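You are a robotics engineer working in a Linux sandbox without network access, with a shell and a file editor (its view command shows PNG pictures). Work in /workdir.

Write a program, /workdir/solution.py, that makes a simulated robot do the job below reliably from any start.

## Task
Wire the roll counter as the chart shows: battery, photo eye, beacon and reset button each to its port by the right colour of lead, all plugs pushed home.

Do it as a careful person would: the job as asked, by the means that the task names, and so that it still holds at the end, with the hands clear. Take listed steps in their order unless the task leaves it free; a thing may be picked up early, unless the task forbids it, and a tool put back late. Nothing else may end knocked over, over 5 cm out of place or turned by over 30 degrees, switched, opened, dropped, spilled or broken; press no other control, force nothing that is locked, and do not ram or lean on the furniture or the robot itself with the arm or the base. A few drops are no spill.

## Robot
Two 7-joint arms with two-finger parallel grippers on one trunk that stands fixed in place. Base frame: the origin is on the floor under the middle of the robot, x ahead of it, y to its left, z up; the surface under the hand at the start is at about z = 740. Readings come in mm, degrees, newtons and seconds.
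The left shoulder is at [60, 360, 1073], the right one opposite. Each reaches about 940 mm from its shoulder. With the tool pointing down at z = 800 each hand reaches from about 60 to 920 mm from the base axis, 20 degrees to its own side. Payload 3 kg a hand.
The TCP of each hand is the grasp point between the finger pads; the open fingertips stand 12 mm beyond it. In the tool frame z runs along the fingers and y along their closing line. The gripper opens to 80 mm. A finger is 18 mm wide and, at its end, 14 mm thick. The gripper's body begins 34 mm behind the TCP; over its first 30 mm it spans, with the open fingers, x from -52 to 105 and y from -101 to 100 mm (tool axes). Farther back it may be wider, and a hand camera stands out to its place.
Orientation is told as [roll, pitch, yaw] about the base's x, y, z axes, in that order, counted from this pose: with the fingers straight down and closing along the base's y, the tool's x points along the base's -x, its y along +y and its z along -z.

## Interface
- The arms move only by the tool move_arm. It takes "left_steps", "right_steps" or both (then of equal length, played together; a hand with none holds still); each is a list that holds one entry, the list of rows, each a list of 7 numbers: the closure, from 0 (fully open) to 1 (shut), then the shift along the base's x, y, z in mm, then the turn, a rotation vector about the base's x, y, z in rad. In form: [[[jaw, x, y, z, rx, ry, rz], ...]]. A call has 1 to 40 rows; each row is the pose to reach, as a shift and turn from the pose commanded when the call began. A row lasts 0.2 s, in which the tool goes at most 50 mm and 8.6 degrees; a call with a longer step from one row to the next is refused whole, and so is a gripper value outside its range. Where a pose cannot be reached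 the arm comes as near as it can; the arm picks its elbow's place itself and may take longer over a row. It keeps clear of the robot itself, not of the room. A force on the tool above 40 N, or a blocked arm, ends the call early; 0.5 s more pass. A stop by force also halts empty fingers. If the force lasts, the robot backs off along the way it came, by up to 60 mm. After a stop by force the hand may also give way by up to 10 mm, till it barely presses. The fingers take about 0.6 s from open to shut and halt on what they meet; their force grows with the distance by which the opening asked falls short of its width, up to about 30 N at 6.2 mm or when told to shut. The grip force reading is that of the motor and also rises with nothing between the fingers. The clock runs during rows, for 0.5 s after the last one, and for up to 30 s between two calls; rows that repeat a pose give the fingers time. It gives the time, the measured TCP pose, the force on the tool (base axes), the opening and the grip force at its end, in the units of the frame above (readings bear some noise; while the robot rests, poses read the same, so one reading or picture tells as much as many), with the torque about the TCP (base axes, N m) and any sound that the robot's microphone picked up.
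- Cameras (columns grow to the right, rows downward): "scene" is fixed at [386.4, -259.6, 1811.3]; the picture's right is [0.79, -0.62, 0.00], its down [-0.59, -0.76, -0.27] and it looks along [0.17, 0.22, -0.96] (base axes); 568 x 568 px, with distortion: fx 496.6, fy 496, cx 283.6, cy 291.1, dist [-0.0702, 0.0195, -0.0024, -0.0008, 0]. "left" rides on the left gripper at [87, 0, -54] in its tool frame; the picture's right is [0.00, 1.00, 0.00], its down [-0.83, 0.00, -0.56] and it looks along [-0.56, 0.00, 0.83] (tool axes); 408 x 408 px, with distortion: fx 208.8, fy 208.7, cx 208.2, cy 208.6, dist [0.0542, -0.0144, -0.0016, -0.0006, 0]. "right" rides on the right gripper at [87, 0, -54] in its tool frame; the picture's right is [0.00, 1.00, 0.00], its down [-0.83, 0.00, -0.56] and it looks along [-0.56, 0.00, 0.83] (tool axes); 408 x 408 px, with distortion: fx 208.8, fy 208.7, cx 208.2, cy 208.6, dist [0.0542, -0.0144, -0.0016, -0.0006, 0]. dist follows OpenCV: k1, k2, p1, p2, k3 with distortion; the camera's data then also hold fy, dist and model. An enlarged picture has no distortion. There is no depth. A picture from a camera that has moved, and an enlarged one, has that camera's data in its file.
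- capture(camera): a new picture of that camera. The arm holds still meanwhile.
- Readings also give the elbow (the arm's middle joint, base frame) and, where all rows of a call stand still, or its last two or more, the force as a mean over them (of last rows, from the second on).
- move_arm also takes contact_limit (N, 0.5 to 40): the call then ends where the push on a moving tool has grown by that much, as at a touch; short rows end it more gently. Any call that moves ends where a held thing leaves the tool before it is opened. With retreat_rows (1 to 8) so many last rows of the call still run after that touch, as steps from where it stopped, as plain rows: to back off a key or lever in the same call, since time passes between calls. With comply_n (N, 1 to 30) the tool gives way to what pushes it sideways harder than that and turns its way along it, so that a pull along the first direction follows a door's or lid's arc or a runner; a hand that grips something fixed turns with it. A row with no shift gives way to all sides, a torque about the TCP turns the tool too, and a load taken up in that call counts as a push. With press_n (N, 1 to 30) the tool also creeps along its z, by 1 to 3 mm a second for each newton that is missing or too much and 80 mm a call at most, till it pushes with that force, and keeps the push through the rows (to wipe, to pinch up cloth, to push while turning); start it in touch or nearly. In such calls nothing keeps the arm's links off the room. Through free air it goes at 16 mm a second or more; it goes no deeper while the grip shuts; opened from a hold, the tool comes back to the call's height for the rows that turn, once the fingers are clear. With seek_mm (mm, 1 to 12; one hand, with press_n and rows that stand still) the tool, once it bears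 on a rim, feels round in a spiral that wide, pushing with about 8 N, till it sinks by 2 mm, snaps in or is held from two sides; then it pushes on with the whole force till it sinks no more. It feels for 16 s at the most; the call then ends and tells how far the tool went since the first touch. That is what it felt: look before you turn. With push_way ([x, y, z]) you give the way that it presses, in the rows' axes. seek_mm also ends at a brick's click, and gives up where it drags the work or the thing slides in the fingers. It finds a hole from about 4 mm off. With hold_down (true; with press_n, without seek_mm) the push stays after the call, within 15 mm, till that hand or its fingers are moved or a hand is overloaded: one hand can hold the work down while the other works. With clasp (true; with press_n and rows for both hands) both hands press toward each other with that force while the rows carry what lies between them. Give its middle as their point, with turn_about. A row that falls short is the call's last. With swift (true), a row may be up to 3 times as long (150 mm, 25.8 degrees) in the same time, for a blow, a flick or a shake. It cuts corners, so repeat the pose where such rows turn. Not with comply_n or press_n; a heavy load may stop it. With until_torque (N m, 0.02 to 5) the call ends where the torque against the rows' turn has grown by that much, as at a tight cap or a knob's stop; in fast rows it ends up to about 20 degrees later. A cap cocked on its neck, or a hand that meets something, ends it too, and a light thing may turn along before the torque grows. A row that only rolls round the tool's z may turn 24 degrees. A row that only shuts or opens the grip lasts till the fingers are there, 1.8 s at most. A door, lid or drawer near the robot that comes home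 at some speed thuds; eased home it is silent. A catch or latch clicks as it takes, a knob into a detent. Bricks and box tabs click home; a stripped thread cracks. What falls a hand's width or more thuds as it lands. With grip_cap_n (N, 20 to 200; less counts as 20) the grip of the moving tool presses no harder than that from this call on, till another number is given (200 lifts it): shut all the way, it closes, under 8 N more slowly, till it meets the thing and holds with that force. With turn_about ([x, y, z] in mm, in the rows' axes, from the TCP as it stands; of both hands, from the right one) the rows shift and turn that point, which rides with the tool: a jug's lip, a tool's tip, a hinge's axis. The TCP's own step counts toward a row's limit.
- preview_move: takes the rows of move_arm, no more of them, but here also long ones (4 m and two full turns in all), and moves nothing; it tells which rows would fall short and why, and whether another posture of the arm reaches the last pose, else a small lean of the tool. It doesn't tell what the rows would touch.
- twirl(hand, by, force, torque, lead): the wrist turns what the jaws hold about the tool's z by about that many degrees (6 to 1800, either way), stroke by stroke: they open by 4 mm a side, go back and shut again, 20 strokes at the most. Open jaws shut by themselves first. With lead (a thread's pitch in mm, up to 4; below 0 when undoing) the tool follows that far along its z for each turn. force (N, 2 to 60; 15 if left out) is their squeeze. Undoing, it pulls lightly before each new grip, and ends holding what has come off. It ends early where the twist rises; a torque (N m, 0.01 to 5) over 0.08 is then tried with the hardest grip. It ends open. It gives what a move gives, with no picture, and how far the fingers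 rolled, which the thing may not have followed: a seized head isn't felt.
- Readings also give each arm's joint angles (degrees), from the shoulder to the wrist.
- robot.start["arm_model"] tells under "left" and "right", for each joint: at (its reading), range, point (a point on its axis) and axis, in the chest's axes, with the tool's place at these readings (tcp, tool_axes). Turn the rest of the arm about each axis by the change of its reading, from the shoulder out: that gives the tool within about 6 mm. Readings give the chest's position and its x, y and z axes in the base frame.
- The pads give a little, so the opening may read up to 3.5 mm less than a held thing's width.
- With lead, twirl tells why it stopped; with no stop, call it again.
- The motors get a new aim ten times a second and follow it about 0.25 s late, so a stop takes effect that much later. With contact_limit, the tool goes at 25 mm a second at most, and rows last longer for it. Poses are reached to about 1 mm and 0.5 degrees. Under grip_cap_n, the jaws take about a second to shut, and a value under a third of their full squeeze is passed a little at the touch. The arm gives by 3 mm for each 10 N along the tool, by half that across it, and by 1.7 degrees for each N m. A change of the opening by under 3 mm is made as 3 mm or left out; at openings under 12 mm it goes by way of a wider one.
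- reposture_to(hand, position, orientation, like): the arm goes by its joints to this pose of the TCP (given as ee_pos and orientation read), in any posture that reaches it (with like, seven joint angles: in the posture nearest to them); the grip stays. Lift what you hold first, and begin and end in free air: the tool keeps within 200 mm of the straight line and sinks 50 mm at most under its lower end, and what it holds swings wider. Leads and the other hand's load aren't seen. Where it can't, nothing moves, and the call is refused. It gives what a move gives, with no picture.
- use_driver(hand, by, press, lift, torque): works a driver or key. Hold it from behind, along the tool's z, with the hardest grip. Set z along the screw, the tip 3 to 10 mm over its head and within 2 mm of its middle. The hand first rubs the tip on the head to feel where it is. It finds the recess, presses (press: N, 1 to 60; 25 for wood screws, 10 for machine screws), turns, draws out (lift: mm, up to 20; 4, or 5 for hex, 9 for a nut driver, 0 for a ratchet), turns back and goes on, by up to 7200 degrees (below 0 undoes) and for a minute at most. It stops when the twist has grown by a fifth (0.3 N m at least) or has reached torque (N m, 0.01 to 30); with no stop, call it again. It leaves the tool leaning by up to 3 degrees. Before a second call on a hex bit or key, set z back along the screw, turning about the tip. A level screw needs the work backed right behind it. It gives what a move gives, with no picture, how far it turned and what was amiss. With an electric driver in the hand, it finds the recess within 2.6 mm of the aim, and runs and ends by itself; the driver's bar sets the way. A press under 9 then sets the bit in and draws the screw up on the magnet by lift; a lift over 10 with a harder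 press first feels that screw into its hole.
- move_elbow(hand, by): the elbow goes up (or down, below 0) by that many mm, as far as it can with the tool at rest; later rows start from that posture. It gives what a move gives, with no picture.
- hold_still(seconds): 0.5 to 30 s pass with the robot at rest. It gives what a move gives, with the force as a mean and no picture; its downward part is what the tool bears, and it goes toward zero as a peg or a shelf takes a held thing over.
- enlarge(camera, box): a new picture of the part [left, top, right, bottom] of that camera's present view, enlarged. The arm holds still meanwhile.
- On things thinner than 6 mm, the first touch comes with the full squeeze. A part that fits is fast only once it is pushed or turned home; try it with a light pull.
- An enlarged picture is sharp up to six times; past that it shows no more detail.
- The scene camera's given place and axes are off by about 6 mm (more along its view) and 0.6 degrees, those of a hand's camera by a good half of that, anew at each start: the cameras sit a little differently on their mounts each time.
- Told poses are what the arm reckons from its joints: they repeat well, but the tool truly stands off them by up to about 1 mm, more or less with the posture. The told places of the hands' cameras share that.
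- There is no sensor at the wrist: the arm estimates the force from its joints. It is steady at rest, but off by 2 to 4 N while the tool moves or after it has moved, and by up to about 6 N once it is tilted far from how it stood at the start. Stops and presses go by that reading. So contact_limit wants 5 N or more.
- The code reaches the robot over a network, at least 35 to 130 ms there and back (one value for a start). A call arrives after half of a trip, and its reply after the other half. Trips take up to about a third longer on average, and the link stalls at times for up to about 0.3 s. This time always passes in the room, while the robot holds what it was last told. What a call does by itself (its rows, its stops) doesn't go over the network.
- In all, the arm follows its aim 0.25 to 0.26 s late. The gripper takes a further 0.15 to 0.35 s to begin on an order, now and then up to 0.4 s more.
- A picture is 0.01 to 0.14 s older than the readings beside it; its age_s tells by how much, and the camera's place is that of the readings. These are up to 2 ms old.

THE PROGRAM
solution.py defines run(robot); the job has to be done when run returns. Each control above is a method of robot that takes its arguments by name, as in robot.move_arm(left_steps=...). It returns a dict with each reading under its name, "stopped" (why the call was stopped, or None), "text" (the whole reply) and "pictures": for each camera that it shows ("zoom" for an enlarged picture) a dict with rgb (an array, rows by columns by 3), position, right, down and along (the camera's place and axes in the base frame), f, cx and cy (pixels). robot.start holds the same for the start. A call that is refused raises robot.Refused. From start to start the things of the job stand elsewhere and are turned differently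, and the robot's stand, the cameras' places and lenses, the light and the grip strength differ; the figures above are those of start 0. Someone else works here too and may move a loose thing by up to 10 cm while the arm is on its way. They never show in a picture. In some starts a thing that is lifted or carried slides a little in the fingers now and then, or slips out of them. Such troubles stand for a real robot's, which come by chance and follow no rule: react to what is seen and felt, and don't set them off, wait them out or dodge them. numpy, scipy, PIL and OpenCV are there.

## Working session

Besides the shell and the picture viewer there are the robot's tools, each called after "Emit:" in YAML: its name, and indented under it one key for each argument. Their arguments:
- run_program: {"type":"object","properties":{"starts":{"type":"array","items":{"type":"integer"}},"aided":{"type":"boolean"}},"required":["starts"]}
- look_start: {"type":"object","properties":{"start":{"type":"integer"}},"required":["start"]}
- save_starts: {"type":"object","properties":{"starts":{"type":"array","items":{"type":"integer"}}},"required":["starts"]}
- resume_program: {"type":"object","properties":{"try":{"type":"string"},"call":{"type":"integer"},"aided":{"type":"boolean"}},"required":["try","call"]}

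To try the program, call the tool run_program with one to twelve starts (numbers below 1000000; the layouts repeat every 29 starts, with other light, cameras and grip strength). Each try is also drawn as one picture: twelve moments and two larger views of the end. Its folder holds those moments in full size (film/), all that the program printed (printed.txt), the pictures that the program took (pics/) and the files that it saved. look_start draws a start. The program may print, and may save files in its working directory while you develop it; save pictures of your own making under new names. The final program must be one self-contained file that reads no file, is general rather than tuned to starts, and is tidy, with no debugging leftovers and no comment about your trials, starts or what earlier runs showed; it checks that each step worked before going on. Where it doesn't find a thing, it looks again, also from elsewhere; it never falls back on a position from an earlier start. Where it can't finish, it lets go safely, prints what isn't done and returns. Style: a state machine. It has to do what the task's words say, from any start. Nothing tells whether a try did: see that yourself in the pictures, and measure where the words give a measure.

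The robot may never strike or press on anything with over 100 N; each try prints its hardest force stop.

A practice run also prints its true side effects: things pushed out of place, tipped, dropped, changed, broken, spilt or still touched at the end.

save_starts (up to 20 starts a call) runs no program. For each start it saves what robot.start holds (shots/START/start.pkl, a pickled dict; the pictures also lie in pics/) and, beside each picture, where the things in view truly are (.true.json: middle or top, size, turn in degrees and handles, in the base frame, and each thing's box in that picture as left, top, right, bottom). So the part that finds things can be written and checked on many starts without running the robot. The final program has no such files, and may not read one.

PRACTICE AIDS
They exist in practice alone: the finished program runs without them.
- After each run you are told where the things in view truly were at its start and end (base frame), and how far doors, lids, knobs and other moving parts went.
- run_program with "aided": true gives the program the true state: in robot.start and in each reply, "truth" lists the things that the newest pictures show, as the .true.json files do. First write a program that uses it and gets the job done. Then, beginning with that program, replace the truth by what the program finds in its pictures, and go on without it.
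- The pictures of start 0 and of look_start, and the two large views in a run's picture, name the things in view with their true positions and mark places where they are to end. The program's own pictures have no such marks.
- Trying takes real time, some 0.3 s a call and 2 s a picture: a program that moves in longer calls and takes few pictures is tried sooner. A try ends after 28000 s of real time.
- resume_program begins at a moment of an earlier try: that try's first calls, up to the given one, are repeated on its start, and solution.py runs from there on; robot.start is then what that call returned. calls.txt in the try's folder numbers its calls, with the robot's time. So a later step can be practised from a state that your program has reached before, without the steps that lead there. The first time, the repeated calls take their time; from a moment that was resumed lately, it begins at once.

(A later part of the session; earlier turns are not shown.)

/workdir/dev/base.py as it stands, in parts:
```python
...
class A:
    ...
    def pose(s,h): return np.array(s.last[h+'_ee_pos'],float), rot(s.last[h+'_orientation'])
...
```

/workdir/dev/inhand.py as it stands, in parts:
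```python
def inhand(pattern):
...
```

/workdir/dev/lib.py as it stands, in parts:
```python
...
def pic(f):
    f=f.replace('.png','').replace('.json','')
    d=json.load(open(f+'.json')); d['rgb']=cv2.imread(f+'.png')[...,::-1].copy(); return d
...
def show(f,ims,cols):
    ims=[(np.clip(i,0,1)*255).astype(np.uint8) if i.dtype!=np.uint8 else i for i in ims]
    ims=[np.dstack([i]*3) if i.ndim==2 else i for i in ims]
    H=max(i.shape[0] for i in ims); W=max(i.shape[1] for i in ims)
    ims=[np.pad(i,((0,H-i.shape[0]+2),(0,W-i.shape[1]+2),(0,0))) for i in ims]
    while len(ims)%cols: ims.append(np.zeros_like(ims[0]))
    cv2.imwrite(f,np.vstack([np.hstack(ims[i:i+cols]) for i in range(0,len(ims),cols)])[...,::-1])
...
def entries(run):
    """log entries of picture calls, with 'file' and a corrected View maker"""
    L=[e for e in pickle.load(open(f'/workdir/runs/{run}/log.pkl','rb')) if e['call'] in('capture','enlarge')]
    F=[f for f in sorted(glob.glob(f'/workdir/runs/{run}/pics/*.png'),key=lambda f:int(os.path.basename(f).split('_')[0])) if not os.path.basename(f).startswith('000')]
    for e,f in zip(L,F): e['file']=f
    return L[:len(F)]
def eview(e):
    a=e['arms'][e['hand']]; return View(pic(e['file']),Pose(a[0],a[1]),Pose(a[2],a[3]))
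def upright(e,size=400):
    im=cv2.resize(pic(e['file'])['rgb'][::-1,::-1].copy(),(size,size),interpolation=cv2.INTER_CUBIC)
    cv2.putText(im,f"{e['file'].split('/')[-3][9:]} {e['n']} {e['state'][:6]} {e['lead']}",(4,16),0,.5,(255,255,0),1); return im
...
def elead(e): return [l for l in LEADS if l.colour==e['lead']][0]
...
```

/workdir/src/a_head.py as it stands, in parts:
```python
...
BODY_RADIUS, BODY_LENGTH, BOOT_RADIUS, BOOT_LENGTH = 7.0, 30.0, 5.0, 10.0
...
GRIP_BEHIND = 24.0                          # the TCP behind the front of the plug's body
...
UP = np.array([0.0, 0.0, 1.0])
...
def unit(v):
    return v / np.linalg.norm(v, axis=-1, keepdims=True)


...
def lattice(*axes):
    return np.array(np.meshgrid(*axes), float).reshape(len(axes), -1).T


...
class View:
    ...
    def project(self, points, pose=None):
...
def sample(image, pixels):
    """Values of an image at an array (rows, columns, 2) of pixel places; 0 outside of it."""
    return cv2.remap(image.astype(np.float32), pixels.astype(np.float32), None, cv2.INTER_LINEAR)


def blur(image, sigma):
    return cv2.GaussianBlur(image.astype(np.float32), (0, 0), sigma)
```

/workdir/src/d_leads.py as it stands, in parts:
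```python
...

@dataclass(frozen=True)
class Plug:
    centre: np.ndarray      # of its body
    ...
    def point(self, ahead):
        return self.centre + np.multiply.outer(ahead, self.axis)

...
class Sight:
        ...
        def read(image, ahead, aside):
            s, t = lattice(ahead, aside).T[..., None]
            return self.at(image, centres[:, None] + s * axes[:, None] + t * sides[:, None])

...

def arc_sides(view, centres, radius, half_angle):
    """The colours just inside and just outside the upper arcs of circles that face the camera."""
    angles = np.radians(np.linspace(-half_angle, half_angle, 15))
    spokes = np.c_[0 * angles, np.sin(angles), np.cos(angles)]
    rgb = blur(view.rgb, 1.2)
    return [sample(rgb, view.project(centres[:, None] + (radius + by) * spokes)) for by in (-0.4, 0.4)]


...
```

```bash
cd /workdir && cat src/g_job.py dev/tail.py
```

```text
# ---------------------------------------------------------------- the job

# Stances for the left hand to look from; the right hand's are their mirror images.
SOCKET_VIEWS = ([-90, 190, 170, -5, 20], [-80, 160, 100, 25, 0], [-70, 170, 110, 20, -35])
LEAD_VIEWS = ([-110, 330, 250, 0, 0], [50, 400, 230, 5, 0], [-130, 120, 250, 0, 0], [110, 380, 200, 10, -40])
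REST = [-150, 430, 280, 0, 0]
ASIDE = ([440, 380, 340, 0, -25], [480, 240, 340, 10, 0], [400, 470, 340, 10, -10])     # while the row is unknown
WIRING = [(lead, socket) for lead in LEADS for socket in (lead.device, lead.port)]


def around(point, reach):
    return point + lattice([-reach, reach], [-reach, reach], [0])


class Job:
    """The state machine: each state is a method that acts, checks, and returns the next state."""

    def __init__(self, robot):
        self.robot = robot
        self.arms = {name: Arm(robot, name) for name in SIDE}
        self.views = [View(picture) for picture in robot.start["pictures"].values()]
        self.searches = 0
        self.rough = None                           # the row's first estimate
        self.plugged = set()                        # sockets that have been given their plug
        self.checked = set()                        # those seen to hold it since the last work
        self.tries = dict.fromkeys(LEADS, 0)
        self.lead = self.arm = self.socket = None   # what is being worked on
        self.spent = []                             # places where its lead has been held before
        self.lay = self.plug = None
        self.picked = self.home = self.way = None   # the stances of the plug in hand

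    def run(self):
        state = self.locate_row
        while state:
            try:
                state = state()
            except self.robot.Refused as refusal:
                print(f"A move was refused: {refusal}")
                state = None if state == self.finish else self.finish

    # -- helpers

    @property
    def solids(self):
        return solids_with(self.plugged)

    @property
    def anchor(self):
        """Where the lead's cord leaves the plug that is in already, if one is."""
        return next((np.array([-BODY_LENGTH - BOOT_LENGTH, SOCKETS[socket], SOCKET_HEIGHT])
                     for socket in self.plugged & {self.lead.device, self.lead.port}), None)

    def travel(self, arm, goal):
        return arm.move(arm.way_to(goal, self.solids))

    def go_to_view(self, arm, view):
        arm.opening = FULL_OPENING
        self.travel(arm, np.array(view, float) * [1, arm.side, 1, 1, arm.side])
        arm.stay(1)

    def turn_to(self, lead, socket):
        if self.arm and self.arm.name != lead.hand:
            self.go_to_view(self.arm, REST)
        if socket != self.socket:
            self.spent = []
        self.lead, self.socket, self.arm = lead, socket, self.arms[lead.hand]

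    def read_lay(self, at=None):
        return read_lay(Sight(self.arm.look(at), self.solids), self.lead)

    def best_grasp(self, plug, lay):
        """The best way to take a plug for plugging in, unless that has failed there twice."""
        if sum(np.linalg.norm(plug.centre - place) < 20 for place in self.spent) >= 2:
            return None
        return next((grasp for grasp in plug_grasps(self.arm, plug, lay, self.solids)[:3]
                     if self.arm.reaches(self.arm.way_to(grasp.stance, self.solids))), None)

    def take(self, grasp):
        """Comes down on something, the last bit by feel, and tells whether the fingers then hold it."""
        arm = self.arm
        arm.opening = grasp.opening
        self.spent.append(grasp.stance[:3] * [1, 1, 0])
        if self.travel(arm, raised(grasp.stance, 20)):
            if not arm.move([grasp.stance], contact_limit=8):
                arm.move([raised(arm.stance, 1)])
            if arm.stance[2] < grasp.stance[2] + 2.5:
                arm.set_jaws(0)
                if arm.holds(grasp.thickness):
                    return True
        self.let_go(grasp.opening)
        return False

    def set_down(self, way, opening):
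        if self.arm.move([*way[:-1], raised(way[-1], 15)], step=20):
            self.arm.move([raised(way[-1], 1.5)], contact_limit=8)
        self.let_go(opening)

    def let_go(self, opening=26):
        if self.arm.opening < opening:
            self.arm.set_jaws(opening)
        self.arm.move([at_height(self.arm.stance, max(self.arm.stance[2], SAFE_HEIGHT))])

    def push_home(self, force, **options):
        """Presses the plug in hand into its socket; tells whether it snapped in."""
        self.arm.stay(5, press_n=force, push_way=self.arm.frame.R[:, 0].tolist(), **options)
        return "snap" in self.arm.heard

    def seated_gap(self):
        """How far the plug in the socket stands out, seen from along the row; None if none is seen."""
        arm, y = self.arm, SOCKETS[self.socket]
        for aside, height in ((15, 150), (70, 190)):
            self.go_to_view(arm, [-33, max(arm.side * y + aside, aside + 45), height, 0, -90])
            view = arm.look(around(np.array([-BODY_LENGTH - 10, y, SOCKET_HEIGHT]), 45))
            gap = Sight(view, BOXES).seated_gap(self.lead, self.socket)
            if gap is not None:
                return gap
        return None

    # -- states

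    def locate_row(self):
        self.rough, patches = guess_row(self.views)
        if patches < len(LANDMARKS):
            return self.look_again
        for arm in self.arms.values():
            arm.frame = row_frame(*self.rough)
            self.go_to_view(arm, REST)
        return self.calibrate_hands

    def look_again(self):
        if self.searches == len(ASIDE):
            print("The row of boxes was not found.")
            return self.finish
        for arm in self.arms.values():
            arm.frame = row_frame(0, 0, 0)
            arm.move([np.array(ASIDE[self.searches], float) * [1, arm.side, 1, 1, arm.side]])
        self.views = [View(self.robot.capture(camera=name)["pictures"][name]) for name in ("scene", *SIDE)]
        self.searches += 1
        return self.locate_row

    def calibrate_hands(self):
        hands = []
        for arm in self.arms.values():
            views = []
            for view in SOCKET_VIEWS:
                self.go_to_view(arm, raised(np.array(view), 10 * self.searches))
                views.append(View(arm.picture()))
            self.go_to_view(arm, REST)
            hands.append(match_sockets(views, self.rough))
            if hands[-1] is None:
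                return self.look_again
        row, mounts = calibrate(hands, np.r_[self.rough, TABLE_HEIGHT])
        for arm, mount in zip(self.arms.values(), mounts):
            arm.frame, arm.mount = row_frame(*row), mount
        return self.choose_socket

    def choose_socket(self):
        for lead, socket in WIRING:
            if socket not in self.plugged and self.tries[lead] < TRIES_PER_LEAD:
                self.turn_to(lead, socket)
                self.tries[lead] += 1
                return self.survey
        for lead, socket in WIRING:
            if socket in self.plugged - self.checked:
                self.turn_to(lead, socket)
                return self.check_plug
        return self.finish

    def survey(self):
        loose = 2 if self.anchor is None else 1
        lays = []
        for view in LEAD_VIEWS:
            self.go_to_view(self.arm, view)
            whole = self.read_lay()
            if len(whole.cord):
                close = self.read_lay(np.concatenate([around(point, 75) for point in whole.cord]))
                lays.append(Lay(self.lead, close.plugs[:loose], close.cord, np.r_[close.others, whole.others]))
                if len(lays[-1].plugs) == loose:
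                    break
        if not lays:
            return self.choose_socket
        self.lay = max(lays, key=lambda lay: (len(lay.plugs), len(lay.cord)))
        self.lay.plugs.sort(key=lambda plug: abs(plug.centre[1]))
        for self.plug in self.lay.plugs[:1 if len(self.spent) < 2 else 2]:
            if self.best_grasp(self.plug, self.lay):
                return self.pick
        return self.shift_lead

    def shift_lead(self):
        for self.plug in self.lay.plugs:
            if self.plug is not self.lay.plugs[0] and self.best_grasp(self.plug, self.lay):
                return self.pick
            plan = plan_shift(self.arm, self.lay, self.plug, self.anchor, self.spent, self.solids)
            if plan:
                grasp, way = plan
                self.checked.clear()
                if self.take(grasp):
                    self.set_down(way, grasp.opening)
                break
        return self.choose_socket

    def pick(self):
        arm = self.arm
        self.travel(arm, raised(plug_grasps(arm, self.plug, self.lay, self.solids)[0].stance, 120))
        lay = self.read_lay(around(self.plug.centre, 55))
        near = [plug for plug in lay.plugs if np.linalg.norm(plug.centre - self.plug.centre) < 13]
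        grasp = near and self.best_grasp(near[0], lay)
        if not grasp:
            self.spent.append(self.plug.centre)
            return self.choose_socket
        self.checked.clear()
        return self.carry if self.take(grasp) else self.choose_socket

    def carry(self):
        arm = self.arm
        self.picked = arm.stance
        height = SOCKET_HEIGHT + self.picked[2] - BODY_RADIUS
        self.home = stance_at([-GRIP_BEHIND, SOCKETS[self.socket], height], GRIP_TILT, 0)
        goal = self.home - [self.lead.pin + 25, 0, 0, 0, 0]
        if self.anchor is None:
            self.way = hoisting_way(self.picked, goal, arm.side)
            arrived = arm.move(self.way[:2], step=25) and arm.move(self.way[2:], step=25)
        else:
            self.way = carrying_way(self.picked, goal, self.lead, self.solids)
            arrived = arm.move(self.way, step=25)
        if not arm.holds(2 * BODY_RADIUS):
            self.let_go()
            return self.choose_socket
        return self.insert if arrived else self.put_back

    def insert(self):
        arm = self.arm
        before = self.home - [self.lead.pin + 5, 0, 0, 0, 0]
        arm.move([before], step=15)
        if np.linalg.norm(arm.stance - before) > 0.5:
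            arm.move([before])
        snapped = self.push_home(24, seek_mm=6)
        if not snapped and arm.stance[0] > self.home[0] - self.lead.pin + 4:
            snapped = self.push_home(30)
        if snapped or arm.stance[0] > self.home[0] - 3:
            self.let_go(24)
            self.plugged.add(self.socket)
            return self.choose_socket if snapped else self.check_plug
        arm.move([self.way[-1]], step=15)
        return self.put_back

    def put_back(self):
        self.set_down([*self.way[-2::-1], self.picked], 26)
        return self.choose_socket

    def check_plug(self):
        gap = self.seated_gap()
        if gap is None:
            self.plugged.discard(self.socket)
        elif gap < 3.5 or self.tries[self.lead] >= TRIES_PER_LEAD:
            self.checked.add(self.socket)
        else:
            self.home = stance_at([-GRIP_BEHIND - gap, SOCKETS[self.socket], SOCKET_HEIGHT + 6], GRIP_TILT, 0)
            return self.press_again
        return self.choose_socket

    def press_again(self):
        self.tries[self.lead] += 1
        if self.take(Grasp(self.home, 26, 0, 2 * BODY_RADIUS)):
            self.push_home(30)
            self.let_go(24)
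        return self.check_plug

    def finish(self):
        for arm in self.arms.values():
            if self.rough is not None and self.searches < len(ASIDE):
                self.go_to_view(arm, REST)
        for lead, socket in WIRING:
            if socket not in self.checked:
                print(f"Not done: the {lead.colour} lead is not home in the {socket} socket.")
        return None


def run(robot):
    Job(robot).run()


# ---- dev tail (logging only)
import pickle, time
np.set_printoptions(precision=1, suppress=True, linewidth=200)
_LOG = []
_F = open("log.txt", "w")
def _log(*a):
    print(*a, file=_F, flush=True)
class _Spy:
    def __init__(s, robot):
        s._r = robot; s.start = robot.start; s.Refused = robot.Refused; s.n = 0; s.truth = robot.start.get("truth"); s.t = 0; s.job = None; s.state = ""
    def __getattr__(s, name):
        f = getattr(s._r, name)
        def call(**kw):
            r = f(**kw); s.n += 1; s.truth = r.get("truth", s.truth); s.t = r.get("time", s.t)
            if name == "move_arm":
                h = "left" if "left_steps" in kw else "right"
                a = s.job.arms[h]; a.read(r)
                ex = [l for l in r["text"].split("\n") if "heard" in l or "went" in l or "short" in l]
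                _log(f"   {s.n} t{s.t} {h[0]} {len(kw[h+'_steps'][0])}r", a.stance, "F", r[h + "_contact_force"], "w", r[h + "_width"], "g", r[h + "_grip_force"], {k: v for k, v in kw.items() if "steps" not in k and k != "push_way"} or "", r["stopped"] or "", *ex)
            elif name == "preview_move":
                if "short" in r["text"]: _log(f"   {s.n} preview", r["text"][:200])
            else: _log(f"   {s.n} {name}", kw.get("camera"))
            j = s.job
            _LOG.append(dict(n=s.n, call=name, state=s.state, truth=s.truth, lead=j.lead and j.lead.colour, socket=j.socket, plugged=set(j.plugged),
                             hand=j.arm and j.arm.name, arms={h: (a.frame.p, a.frame.R, a.mount.p, a.mount.R, a.tool.p, a.tool.R) for h, a in j.arms.items()}))
            return r
        return call
def _true_plugs(spy, job):
    out = []
    for t in spy.truth or []:
        if job.lead and t["name"] == job.lead.colour + " plug":
            c = job.arm.frame.inverse().apply(np.array(t["centre"]) + heading(t["yaw"] + 90) * (5 - job.lead.pin / 2))
            out.append(f"({c[0]:.0f} {c[1]:.0f} {c[2]:.0f} y{wrap(t['yaw']+90):.0f} t{t['tilt']})")
    return " ".join(out)
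def run(robot):
    spy = _Spy(robot); job = spy.job = Job(spy); state = job.locate_row; seq = []
    try:
        while state:
            spy.state = state.__name__
            _log(f"{spy.state} {job.lead and job.lead.colour} {job.socket} t{spy.t} truth {_true_plugs(spy, job)}")
            if spy.state in ("pick", "shift_lead"): _log("   seen", *[f"{p.centre[:2]} y{p.yaw:.0f}" for p in job.lay.plugs], len(job.lay.cord))
            if spy.state == "insert" and DEV_HAND:
                p = job.arm.stance[:3] + [5, 0, -8]; job.arm.look(p + lattice([-1, 1], [-1, 1], [0]))
                _log("   inhand truth", _true_plugs(spy, job), "tcp", job.arm.stance)
            n = len(job.plugged)
            seq.append(dict(survey="s", shift_lead="D", pick="p", carry="c", insert="i", put_back="B", check_plug="v", press_again="P", look_again="L").get(spy.state, ""))
            state = state()
            if len(job.plugged) > n: seq.append(" ")
            if spy.t > DEV_LIMIT: _log("limit"); break
    finally:
        pickle.dump(_LOG, open("log.pkl", "wb"))
        print("".join(seq), len(job.checked), "t", spy.t)
_gap = Job.seated_gap
def _seated(self):
    g = _gap(self); _log("   gap", self.lead.colour, self.socket, g); return g
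Job.seated_gap = _seated
_take = Job.take
def _took(self, grasp):
    _log("   take", grasp.stance, f"open {grasp.opening:.0f} thick {grasp.thickness}"); return _take(self, grasp)
Job.take = _took
DEV_HAND, DEV_LIMIT = True, 500
```

```bash
cd /workdir && cat src/b_row.py; cat dev/lib.py dev/inhand.py dev/t10.py dev/t11.py dev/hand.py dev/first.py dev/lg.sh dev/st.sh; ls runs
```

```text
# ---------------------------------------------------------------- the row of boxes

# Coloured patches of the boxes: hue, hue tolerance, least saturation, points on them.
LANDMARKS = (
    (47, 10, 0.45, np.r_[lattice([5, 18], [123, 143, 163], [76]), lattice([0], [123, 143, 163], [8, 25, 50])]),
    (140, 28, 0.35, np.r_[lattice([4, 58], [-197, -249], [76]), lattice([0], [-197, -223, -249], [8, 25, 50])]),
    (28, 10, 0.62, np.r_[lattice([22, 33, 44], [-154, -143, -132], [120]), lattice([16], [-150, -136], [95, 110])]))
MOUNT_SPREAD = np.array([2.5, 2.5, 4.5, 0.25, 0.25, 0.25])
HOLE_SPREAD = 0.6
SOCKET_POINTS = np.array([[0, y, SOCKET_HEIGHT] for y in SOCKETS.values()])


def row_frame(x, y, yaw, z=TABLE_HEIGHT):
    return pose_from([x, y, z, 0, 0, yaw])


def place_all(points, candidates):
    """Row points in the base frame, for each candidate (x, y, yaw) of the row."""
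    turns = Rotation.from_euler("z", candidates[:, 2], degrees=True).as_matrix()
    origins = np.c_[candidates[:, :2], np.full(len(candidates), TABLE_HEIGHT)]
    return np.einsum("nij,kj->nki", turns, points) + origins[:, None]


def guess_row(views):
    """Rough (x, y, yaw) of the row from its colours, and how many of the patches were seen."""
    maps = []
    for view in views:
        hue, sat, val = cv2.split(cv2.cvtColor(blur(view.rgb, 0.8), cv2.COLOR_RGB2HSV))
        maps.append([blur((abs(wrap(hue - h)) < width) & (sat > least) & (val > 0.1), 2)
                     for h, width, least, _ in LANDMARKS])

    def best(candidates):
        scores = np.zeros((len(LANDMARKS), len(candidates)))
        for k, landmark in enumerate(LANDMARKS):
            points = place_all(landmark[3], candidates)
            for view, colour in zip(views, maps):
                scores[k] += sample(colour[k], view.project(points)).mean(1)
        i = np.sqrt(scores).sum(0).argmax()
        return candidates[i], int((scores[:, i] > 0.35).sum())

    rough, _ = best(lattice(np.arange(540, 920, 16), np.arange(-240, 241, 16), np.arange(-20, 21, 4)))
    return best(rough + lattice(np.arange(-15, 16, 3), np.arange(-15, 16, 3), np.arange(-4, 4.1, 1)))


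def find_holes(view):
    """Centres of the small dark spots that stand alone in a picture."""
    grey = blur(view.rgb.max(2), 0.7)
    response = np.zeros_like(grey)
    size = np.zeros(grey.shape, int)
    for radius in (3, 5, 7, 10):
        ring = cv2.circle(np.zeros((2 * radius + 1,) * 2, np.uint8), (radius, radius), radius, 1)
        around = cv2.erode(grey, ring)
        contrast = (around - grey) / (around + 0.05)
        size[contrast > response + 0.05] = radius
        response = np.maximum(response, contrast)
    peaks = (response > 0.25) & (response == cv2.dilate(response, np.ones((9, 9))))
    holes = []
    for v, u in zip(*np.nonzero(peaks)):
        r = int(size[v, u]) + 1
        offsets = lattice(np.arange(-r, r + 1), np.arange(-r, r + 1))
        offsets = offsets[np.hypot(*offsets.T) <= r]
        centre = np.array([u, v], float)
        for _ in range(3):
            patch = sample(grey, (centre + offsets)[None])[0]
            weight = np.maximum(0.75 * np.percentile(patch, 60) + 0.25 * patch.min() - patch, 0) + 1e-9
            centre += weight @ offsets / weight.sum()
        if view.inside(centre, r + 2):
            holes.append(centre)
    return np.array(holes).reshape(-1, 2)


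def match_sockets(views, rough):
    """Pairs one hand's pictures with the sockets: (view, sockets, pixels) for each, or None."""
    holes = [find_holes(view) for view in views]
    if any(len(h) == 0 for h in holes):
        return None
    trees = [spatial.cKDTree(h) for h in holes]
    candidates = rough + lattice(np.arange(-24, 25, 4), np.arange(-21, 22, 3), np.arange(-4, 4.1, 1))
    points = place_all(SOCKET_POINTS, candidates)
    score = sum(np.exp(-(tree.query(view.project(points))[0] / 8) ** 2).sum(1) for view, tree in zip(views, trees))
    row, mount = np.r_[candidates[score.argmax()], TABLE_HEIGHT], IDENTITY
    for gate in (12, 5, 2.5):
        matches = []
        for view, found, tree in zip(views, holes, trees):
            off, nearest = tree.query(view.project(row_frame(*row).apply(SOCKET_POINTS), view.pose @ mount))
            matches.append((view, SOCKET_POINTS[off < gate], found[nearest[off < gate]]))
        if sum(len(sockets) for _, sockets, _ in matches) < 3 * len(views):
            return None
        row, (mount,) = calibrate([matches], row)
    return matches


def calibrate(hands, row):
    """Fits the row's (x, y, yaw, z) and the error of each hand's camera mount to the matched sockets."""
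    def residuals(x):
        frame, errors = row_frame(*x[:4]), [[(x[3] - TABLE_HEIGHT) / 0.7]]
        for matches, six in zip(hands, x[4:].reshape(-1, 6)):
            errors.append(six / MOUNT_SPREAD)
            errors += [(view.project(frame.apply(sockets), view.pose @ pose_from(six)) - pixels).ravel() / HOLE_SPREAD
                       for view, sockets, pixels in matches]
        return np.concatenate(errors)

    x = optimize.least_squares(residuals, np.r_[row, np.zeros(6 * len(hands))], loss="soft_l1").x
    return x[:4], [pose_from(six) for six in x[4:].reshape(-1, 6)]
import sys, glob, json, os, pickle, numpy as np, cv2, time
src=''.join(open(f).read() for f in sorted(glob.glob('/workdir/src/[a-z]_*.py')))
exec(compile(src,'core','exec'),globals())
def pic(f):
    f=f.replace('.png','').replace('.json','')
    d=json.load(open(f+'.json')); d['rgb']=cv2.imread(f+'.png')[...,::-1].copy(); return d
def pics(run,cam): return [pic(f) for f in sorted(glob.glob(f'{run}/pics/*_{cam}.png'))]
def truth0(layout):
    T={}
    for c in ['scene','left','right']:
        for t in json.load(open(f'/workdir/shots/{layout%29}/pics/000_{c}.true.json'))['things']: T[(t['name'],tuple(t['centre']))]=t
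    return list(T.values())
def show(f,ims,cols):
    ims=[(np.clip(i,0,1)*255).astype(np.uint8) if i.dtype!=np.uint8 else i for i in ims]
    ims=[np.dstack([i]*3) if i.ndim==2 else i for i in ims]
    H=max(i.shape[0] for i in ims); W=max(i.shape[1] for i in ims)
    ims=[np.pad(i,((0,H-i.shape[0]+2),(0,W-i.shape[1]+2),(0,0))) for i in ims]
    while len(ims)%cols: ims.append(np.zeros_like(ims[0]))
    cv2.imwrite(f,np.vstack([np.hstack(ims[i:i+cols]) for i in range(0,len(ims),cols)])[...,::-1])
np.set_printoptions(precision=2,suppress=True,linewidth=200)
def entries(run):
    """log entries of picture calls, with 'file' and a corrected View maker"""
    L=[e for e in pickle.load(open(f'/workdir/runs/{run}/log.pkl','rb')) if e['call'] in('capture','enlarge')]
    F=[f for f in sorted(glob.glob(f'/workdir/runs/{run}/pics/*.png'),key=lambda f:int(os.path.basename(f).split('_')[0])) if not os.path.basename(f).startswith('000')]
    for e,f in zip(L,F): e['file']=f
    return L[:len(F)]
def eview(e):
    a=e['arms'][e['hand']]; return View(pic(e['file']),Pose(a[0],a[1]),Pose(a[2],a[3]))
def upright(e,size=400):
    im=cv2.resize(pic(e['file'])['rgb'][::-1,::-1].copy(),(size,size),interpolation=cv2.INTER_CUBIC)
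    cv2.putText(im,f"{e['file'].split('/')[-3][9:]} {e['n']} {e['state'][:6]} {e['lead']}",(4,16),0,.5,(255,255,0),1); return im
class _R:
    start=pickle.load(open('/workdir/shots/0/start.pkl','rb'))
    def preview_move(s,**k): return dict(text='ok')
def earm(e):
    a=e['arms'][e['hand']]; arm=Arm(_R(),e['hand']); arm.frame=Pose(a[0],a[1]); arm.mount=Pose(a[2],a[3]); arm.tool=Pose(a[4],a[5]); return arm
def esolids(e): return solids_with(e['plugged'])
def elead(e): return [l for l in LEADS if l.colour==e['lead']][0]
def elay(e): return read_lay(Sight(eview(e),esolids(e)),elead(e))
COL=dict(red=(255,0,0),yellow=(255,255,0),blue=(0,60,255),green=(0,255,0))
def plan_image(lay,side,solids=BOXES,k=.6):
    P=lambda p:(int((330-(p[1]-side*270))*k),int((300-p[0])*k))
    im=np.full((int(560*k),int(680*k),3),90,np.uint8); cv2.rectangle(im,P([-200,-640]),P([420,640]),(130,130,130),-1)
    for lo,hi in solids: cv2.rectangle(im,P(lo),P(hi),(30,30,30),1)
    for q in lay.others: cv2.circle(im,P(q),1,(200,200,200),-1)
    for q in np.concatenate([lay.cord,*[plug_points(p,lay.lead) for p in lay.plugs]]): cv2.circle(im,P(q),1,COL[lay.lead.colour],-1)
    return im,P
def inhand(pattern):
    out=[]
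    for run in sorted(glob.glob(f'/workdir/runs/{pattern}*')):
        for e in entries(os.path.basename(run)):
            if e['state']=='insert' and e['call']=='enlarge':
                a=e['arms'][e['hand']]; lead=elead(e); F=Pose(a[0],a[1]); tool=F.inverse()@Pose(a[4],a[5])
                P=[t for t in e['truth'] if t['name']==lead.colour+' plug']
                if not P: continue
                t=min(P,key=lambda t:np.linalg.norm(np.array(t['centre'])-a[4]))
                e['true_mid']=F.inverse().apply(t['centre']); e['t']=t; e['tool']=tool; out.append(e)
    return out
exec(open('dev/lib.py').read()); exec(open('dev/inhand.py').read())
E=inhand(sys.argv[1]); R=[]; ims=[]
for e in E:
    if e['socket'] in('photo eye','reset button') and len(sys.argv)<3: continue
    lead=elead(e); p=held_plug(eview(e),e['tool'].p,lead); t=e['t']; h=(40+lead.pin)/2
    tp=t['tilt']-90; tz=e['true_mid'][2]+h*np.radians(tp)
    if p is None: print('none',e['file']); ims.append(upright(e,250)); continue
    dp=p.pitch-tp; dz=p.point(15+lead.pin)[2]-tz
    R.append((tp,dp,dz,held_plug.scores,p.yaw-((t['yaw']+180)%180-90)))
    if abs(dp)>2 or abs(dz)>2: print(e['file'][14:26],e['n'],lead.colour,'true',tp,'dp %.1f dz %.1f sc %.3f'%(dp,dz,held_plug.scores)); ims.append(upright(e,250))
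R=np.array(R); print(len(R),np.median(R,0),R.std(0)); print(np.polyfit(R[:,0],R[:,1],1))
if ims: show('view/a.png',ims[:18],6)
print(np.sort(R[:,3])[:20])
exec(open('dev/lib.py').read()); exec(open('dev/inhand.py').read())
E=[e for e in inhand('01') if (e['file'][20:25],e['n']) in {('art29',218),('art32',211),('art40',85),('art44',116),('art35',244),('art53',91)} or (e['file'][23:25],e['n']) in {('29',218),('32',211),('40',85),('44',116),('35',244),('53',91)}]
ims=[]
for e in E:
    v=eview(e); lead=elead(e); tcp=e['tool'].p
    front = tcp + GRIP_BEHIND * heading(0) + np.outer(np.arange(11, -20, -.2), UP)
    px=v.project(front[:, None] + lattice([0], np.linspace(-1.5, 1.5, 9), [0])); rgb=sample(v.rgb,px).mean(1)
    pure = cv2.cvtColor(np.float32([[[lead.hue, 1, 1]]]), cv2.COLOR_HSV2RGB).ravel(); ch=rgb @ unit(pure - pure.mean()); tint=ch/(rgb.max(1)+.05)
    im=pic(e['file'])['rgb'].copy()
    for k,(c,col) in enumerate(((ch,(255,255,255)),(tint,(255,0,255)))):
        cv2.polylines(im,[np.c_[400-c*180,px[:,4,1]].astype(np.int32)],False,col,1)
    cv2.polylines(im,[px[:,4].astype(np.int32)],False,(0,255,255),1)
    ims.append(im[::-1,::-1].copy())
show('view/a.png',ims,3)
exec(open('dev/lib.py').read())
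for run in sorted(glob.glob(f'runs/{sys.argv[1]}*')):
    L=pickle.load(open(run+'/log.pkl','rb')); out=[]
    for i,e in enumerate(L):
        if e['state']=='insert' and e['call']=='enlarge':
            j=i-1
            while L[j]['state']=='carry': j-=1
            row=[]
            for q in L[j-1:i]:
                a=q['arms'][q['hand']]; lead=elead(q); F=Pose(a[0],a[1]); tool=F.inverse()@Pose(a[4],a[5])
                P=[(F.inverse().apply(np.array(t['centre'])+heading(t['yaw']+90)*(5-lead.pin/2)),t) for t in q['truth'] if t['name']==lead.colour+' plug']
                if not P: row.append('?'); continue
                c,t=min(P,key=lambda p:np.linalg.norm(p[0]-tool.p)); fw=unit(-tool.R[:,0]*[1,1,0]); d=c-tool.p
                row.append('%d'%t['tilt'])
            bad=abs(t['tilt']-90)>2 or abs(d[2]+9)>2.2 or abs(d@fw-9)>2.5
            if bad: out.append(f"{lead.colour[:3]} n{e['n']} tilt {' '.join(row)} d {d@fw:.0f} {d[2]:.0f}")
    print(run[5:],' | '.join(out))
import re,sys,glob
for run in sorted(glob.glob(f'runs/{sys.argv[1]}*')):
    L=[l for l in open(run+'/log.txt').read().split('\n') if re.match('[a-z]',l)]
    tr=lambda l:[tuple(map(int,t)) for t in re.findall(r'\((-?\d+) (-?\d+) (-?\d+) y(-?\d+)',l)]
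    out=[]
    for i,l in enumerate(L):
        if l.startswith('carry') and l.split()[2] not in('12','LAMP','SENSOR','RESET') and i+4<len(L):
            b=tr(l); c=[t for t in tr(L[i+1]) if not 36<t[2]<43]; d=[t for t in tr(L[i+3]) if not 36<t[2]<43]
            out.append(f"{l.split()[1][:3]} {c} {d if L[i+3].startswith('survey') else L[i+2][:8]} {L[i+4][:4]}".replace(',','').replace('[','').replace(']',''))
    print(run[-2:],' | '.join(out))
#!/bin/bash
# lg.sh run from_call to_call
awk -v a=$2 -v b=$3 '{ if ($1 ~ /^[0-9]+$/) n=$1; if (n>=a && n<=b) print }' runs/$1/log.txt | grep -v "capture\|enlarge\|^choose" | sed "s/the commanded pose is now the measured one//; s/{'contact_limit': \([0-9]*\)}/CL\1/; s/{'press_n.*}//; s/stopped in row//; s/([a-z]* hand)//; s/approached as far as the arm can//; s/  */ /g" | cut -c1-${4:-210}
#!/bin/bash
# st.sh run [grep pattern]: state lines only
grep -v "^choose\|capture\|enlarge" runs/$1/log.txt | awk '/^[a-z]/ {keep = ($0 ~ pat)} keep && ($0 !~ /^   [0-9]+ t/ || $0 ~ /stopped|heard/)' pat="${2:-.}" | sed "s/the commanded pose is now the measured one//; s/{'contact_limit': \([0-9]*\)}/CL\1/; s/{'press_n.*}//; s/stopped in row//; s/([a-z]* hand)//; s/it sank and bears again, or is held from two sides;//; s/the [a-z]* tool went since the first touch://; s/  */ /g; s/\[ /[/g; s/truth//" | cut -c1-${3:-170}
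002_start1
004_start0
005_start0
006_start0
007_start0
008_start29
008_start30
008_start31
008_start32
008_start33
008_start34
008_start35
008_start36
008_start37
008_start38
008_start39
008_start40
009_start29
009_start32
009_start35
009_start37
010_start29
010_start32
010_start35
010_start40
010_start41
010_start42
010_start43
010_start44
011_start44
011_start45
011_start47
011_start48
011_start53
011_start54
011_start55
011_start57
```

```bash
cd /workdir && cat > dev/t12.py <<'EOF'
exec(open('dev/lib.py').read()); exec(open('dev/inhand.py').read())
E=inhand('01'); print(len(E))
E.sort(key=lambda e:e['t']['tilt'])
print([e['t']['tilt'] for e in E])
sel=E[:6]+E[len(E)//2:len(E)//2+6]+E[-6:]
ims=[]
for e in sel:
    im=upright(e,300); cv2.putText(im,f"tilt {e['t']['tilt']-90} {e['socket']}",(4,290),0,.5,(255,0,255),1); ims.append(im)
show('view/a.png',ims,6)
EOF
python3 dev/t12.py
```

```text
125
[83, 83, 84, 89, 89, 89, 89, 89, 90, 90, 90, 90, 90, 90, 90, 90, 90, 90, 90, 90, 90, 90, 90, 90, 90, 90, 90, 90, 90, 90, 90, 90, 90, 90, 90, 90, 90, 90, 90, 90, 90, 90, 90, 90, 90, 90, 90, 90, 90, 90, 90, 90, 90, 90, 90, 90, 90, 90, 90, 90, 90, 90, 90, 90, 90, 90, 90, 90, 90, 90, 90, 90, 90, 90, 90, 90, 91, 91, 91, 91, 91, 91, 91, 91, 91, 91, 91, 91, 91, 91, 91, 91, 91, 91, 91, 91, 92, 92, 92, 92, 92, 92, 92, 92, 92, 93, 93, 93, 93, 93, 93, 94, 94, 94, 94, 94, 95, 95, 95, 96, 96, 97, 97, 98, 106]
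```

View /workdir/view/a.png

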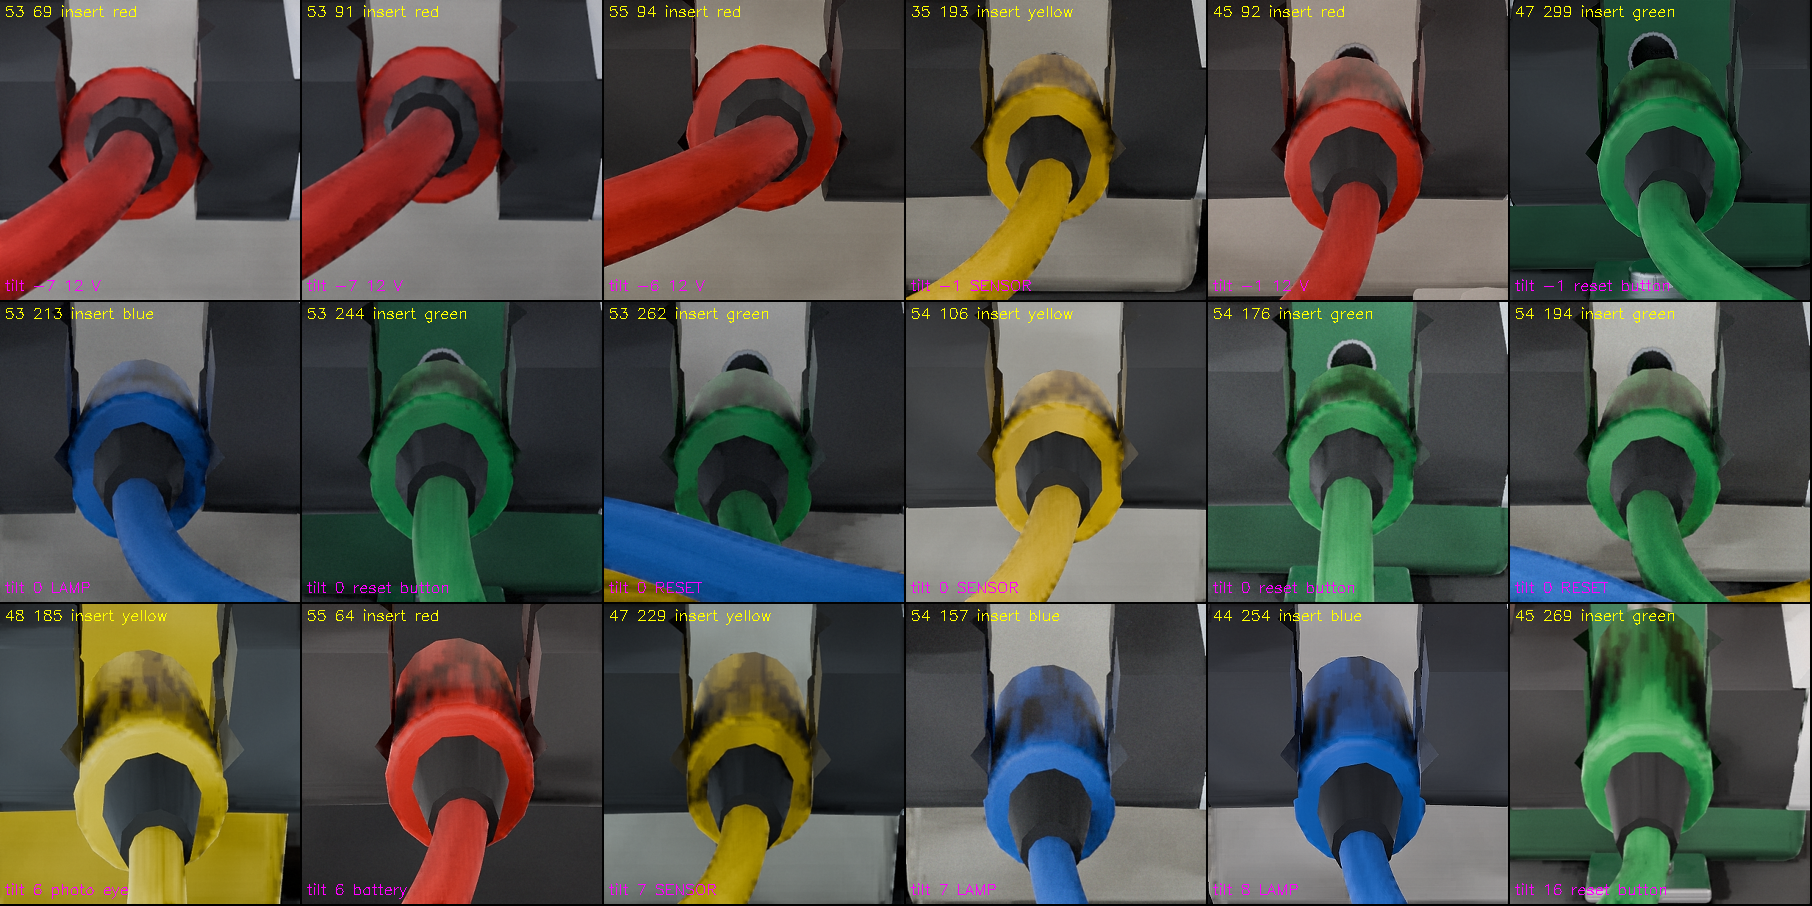

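```bash
cd /workdir && cat > dev/t13.py <<'EOF'
exec(open('dev/lib.py').read())
E=[e for e in entries('011_start53') if e['state']=='calibrate_hands']
ims=[]
for e,h in ((E[1],'left'),(E[2],'left'),(E[4],'right'),(E[5],'right')):
    e['hand']=h; v=eview(e); a=e['arms'][h]
    y,z=np.meshgrid(np.arange(280,-280,-.4),np.arange(90,0,-.4))
    ims.append(sample(v.rgb,v.project(np.dstack([0*y,y,z]))))
show('view/a.png',ims,1)
EOF
python3 dev/t13.py
```

```text
(no output)
```

View /workdir/view/a.png

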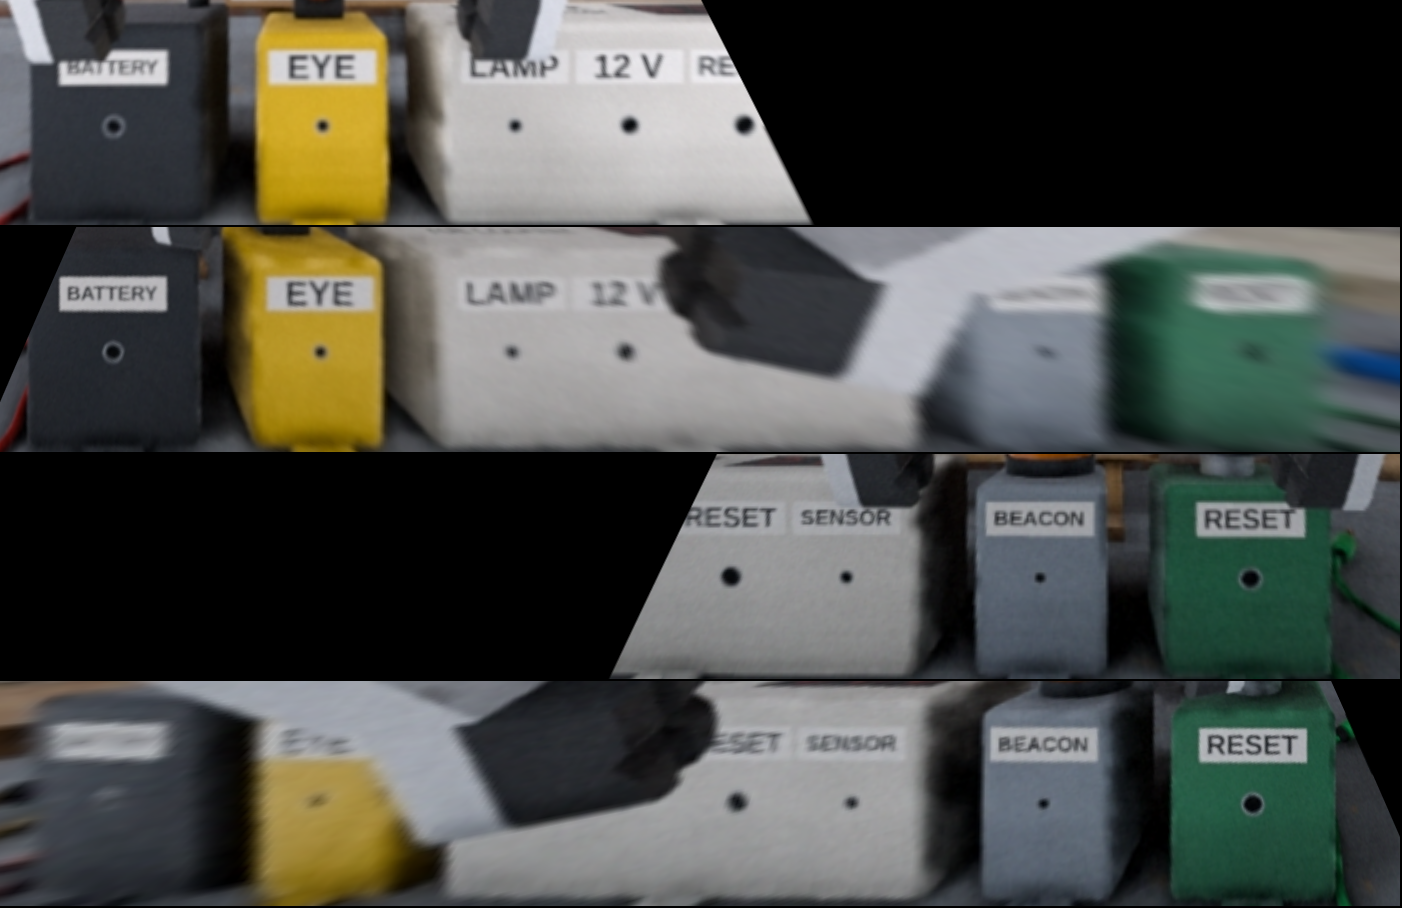

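```bash
cd /workdir && python3 - <<'EOF'
s=open('src/d_leads.py').read()
a=s.index('def arc_sides'); b=s.index('@dataclass(frozen=True)\nclass Lay')
new='''def arc_colours(view, centres, radius, half_angle):
    """The colours along the upper arcs of circles that face the camera."""
    angles = np.radians(np.linspace(-half_angle, half_angle, 15))
    spokes = np.c_[0 * angles, np.sin(angles), np.cos(angles)]
    return sample(blur(view.rgb, 1.2), view.project(centres[:, None] + radius * spokes))


def held_plug(view, tcp, lead):
    """The plug between the fingers, seen from behind against a plain face; None if it is unclear.

    Its place follows from the arcs of its black boot and of its front rim. Where it points
    down so far that the rim is hidden, it is taken to lie along the line of sight.
    """
    pure = cv2.cvtColor(np.float32([[[lead.hue, 1, 1]]]), cv2.COLOR_HSV2RGB).ravel()
    rears = tcp + lattice([GRIP_BEHIND - BODY_LENGTH], np.arange(-1.5, 1.6, 0.25), np.arange(-16, -2, 0.2))
    inside, outside = (arc_colours(view, rears, BOOT_RADIUS + by, 70) for by in (-0.7, 0.1))
    scores = ((outside - inside) @ unit(pure - pure.mean())).mean(1)
    if scores.max() < 0.04:
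        return None
    rear = rears[scores.argmax()]

    ray = rear + BODY_RADIUS * UP - view.pose.p
    noses = rear + BODY_LENGTH * ray / ray[0] + np.outer(np.arange(14, -0.1, -0.1), UP)
    inside, outside = (arc_colours(view, noses, BODY_RADIUS + by, 30) for by in (-0.5, 0.3))
    contrast = np.linalg.norm(np.median((outside - inside) / ((outside + inside).max(2, keepdims=True) + 0.1), 1), axis=1)
    held_plug.c = contrast
    top = np.argmax(contrast > 0.025)
    nose = noses[top + contrast[top:top + 8].argmax()]
    return Plug((rear + nose) / 2, unit(nose - rear))


'''
open('src/d_leads.py','w').write(s[:a]+new+s[b:])
EOF
cat > dev/t10.py <<'EOF'
exec(open('dev/lib.py').read()); exec(open('dev/inhand.py').read())
E=inhand(sys.argv[1]); R=[]; ims=[]; bad=[]
for e in E:
    lead=elead(e); v=eview(e); p=held_plug(v,e['tool'].p,lead); t=e['t']; h=(40+lead.pin)/2
    tp=t['tilt']-90; tz=e['true_mid'][2]+h*np.radians(tp)
    if lead.colour in sys.argv[2:]: continue
    if p is None: bad.append('none'); ims.append(upright(e,250)); continue
    dp=p.pitch-tp; dz=p.point(15+lead.pin)[2]-tz
    R.append((tp,dp,dz,p.yaw-((t['yaw']+180)%180-90),p.point(15+lead.pin)[1]-e['true_mid'][1]))
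    if abs(dp)>2 or abs(dz)>2:
        bad.append(f"{lead.colour[0]}{tp}:{dp:.0f}"); im=pic(e['file'])['rgb'].copy()
        for s,r in ((15,7),(-15,4.7)):
            a=np.radians(np.linspace(-40,40,9)); cv2.polylines(im,[v.project(p.point(s)+r*np.c_[0*a,np.sin(a),np.cos(a)]).astype(np.int32)],False,(255,0,255),1)
        ims.append(cv2.resize(im[::-1,::-1].copy(),(250,250)))
R=np.array(R); print(len(R),np.median(R,0),R.std(0)); print(bad)
g=abs(R[:,1])<2; print(R[g].mean(0),R[g].std(0),np.polyfit(R[g,0],R[g,1],1))
if ims: show('view/a.png',ims[:21],7)
EOF
python3 dev/t10.py 01 green
```

```text
95 [ 0.   13.34  9.79  0.19 -0.02] [2.25 3.2  2.5  6.15 1.31]
['r0:13', 'r1:10', 'y0:14', 'y3:9', 'b0:14', 'b0:12', 'r1:15', 'r1:12', 'y0:15', 'y3:12', 'b0:16', 'r0:14', 'r0:14', 'y2:13', 'y-1:13', 'b1:15', 'b0:15', 'r0:14', 'r4:8', 'y0:12', 'y0:15', 'r0:13', 'r1:12', 'y0:11', 'y0:13', 'b1:14', 'b0:14', 'r1:14', 'r0:13', 'y2:14', 'y3:10', 'b0:13', 'b0:14', 'r0:14', 'r0:13', 'y0:13', 'y4:11', 'b0:15', 'b1:15', 'r0:15', 'r3:12', 'y0:15', 'y0:13', 'b0:12', 'r4:12', 'y1:12', 'y0:13', 'b4:13', 'b0:16', 'r2:9', 'r-1:13', 'y0:11', 'y1:13', 'b0:14', 'b4:12', 'r0:15', 'y1:14', 'y7:10', 'b0:14', 'r0:9', 'y6:10', 'y0:13', 'y2:10', 'b3:10', 'b1:14', 'r0:14', 'r-7:16', 'r-7:13', 'r0:15', 'y2:14', 'y0:15', 'b0:12', 'b0:12', 'r1:12', 'r1:14', 'y-1:14', 'y0:15', 'b2:14', 'r6:8', 'r-6:12', 'y0:13', 'y1:12', 'b0:15', 'b-1:14', 'r1:13', 'r1:14', 'y0:15', 'y0:15', 'b0:14', 'b0:10']
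[ 3.4   1.09  0.57 -0.96 -0.62] [3.44 0.56 0.65 1.1  0.96] [-0.15  1.62]
```

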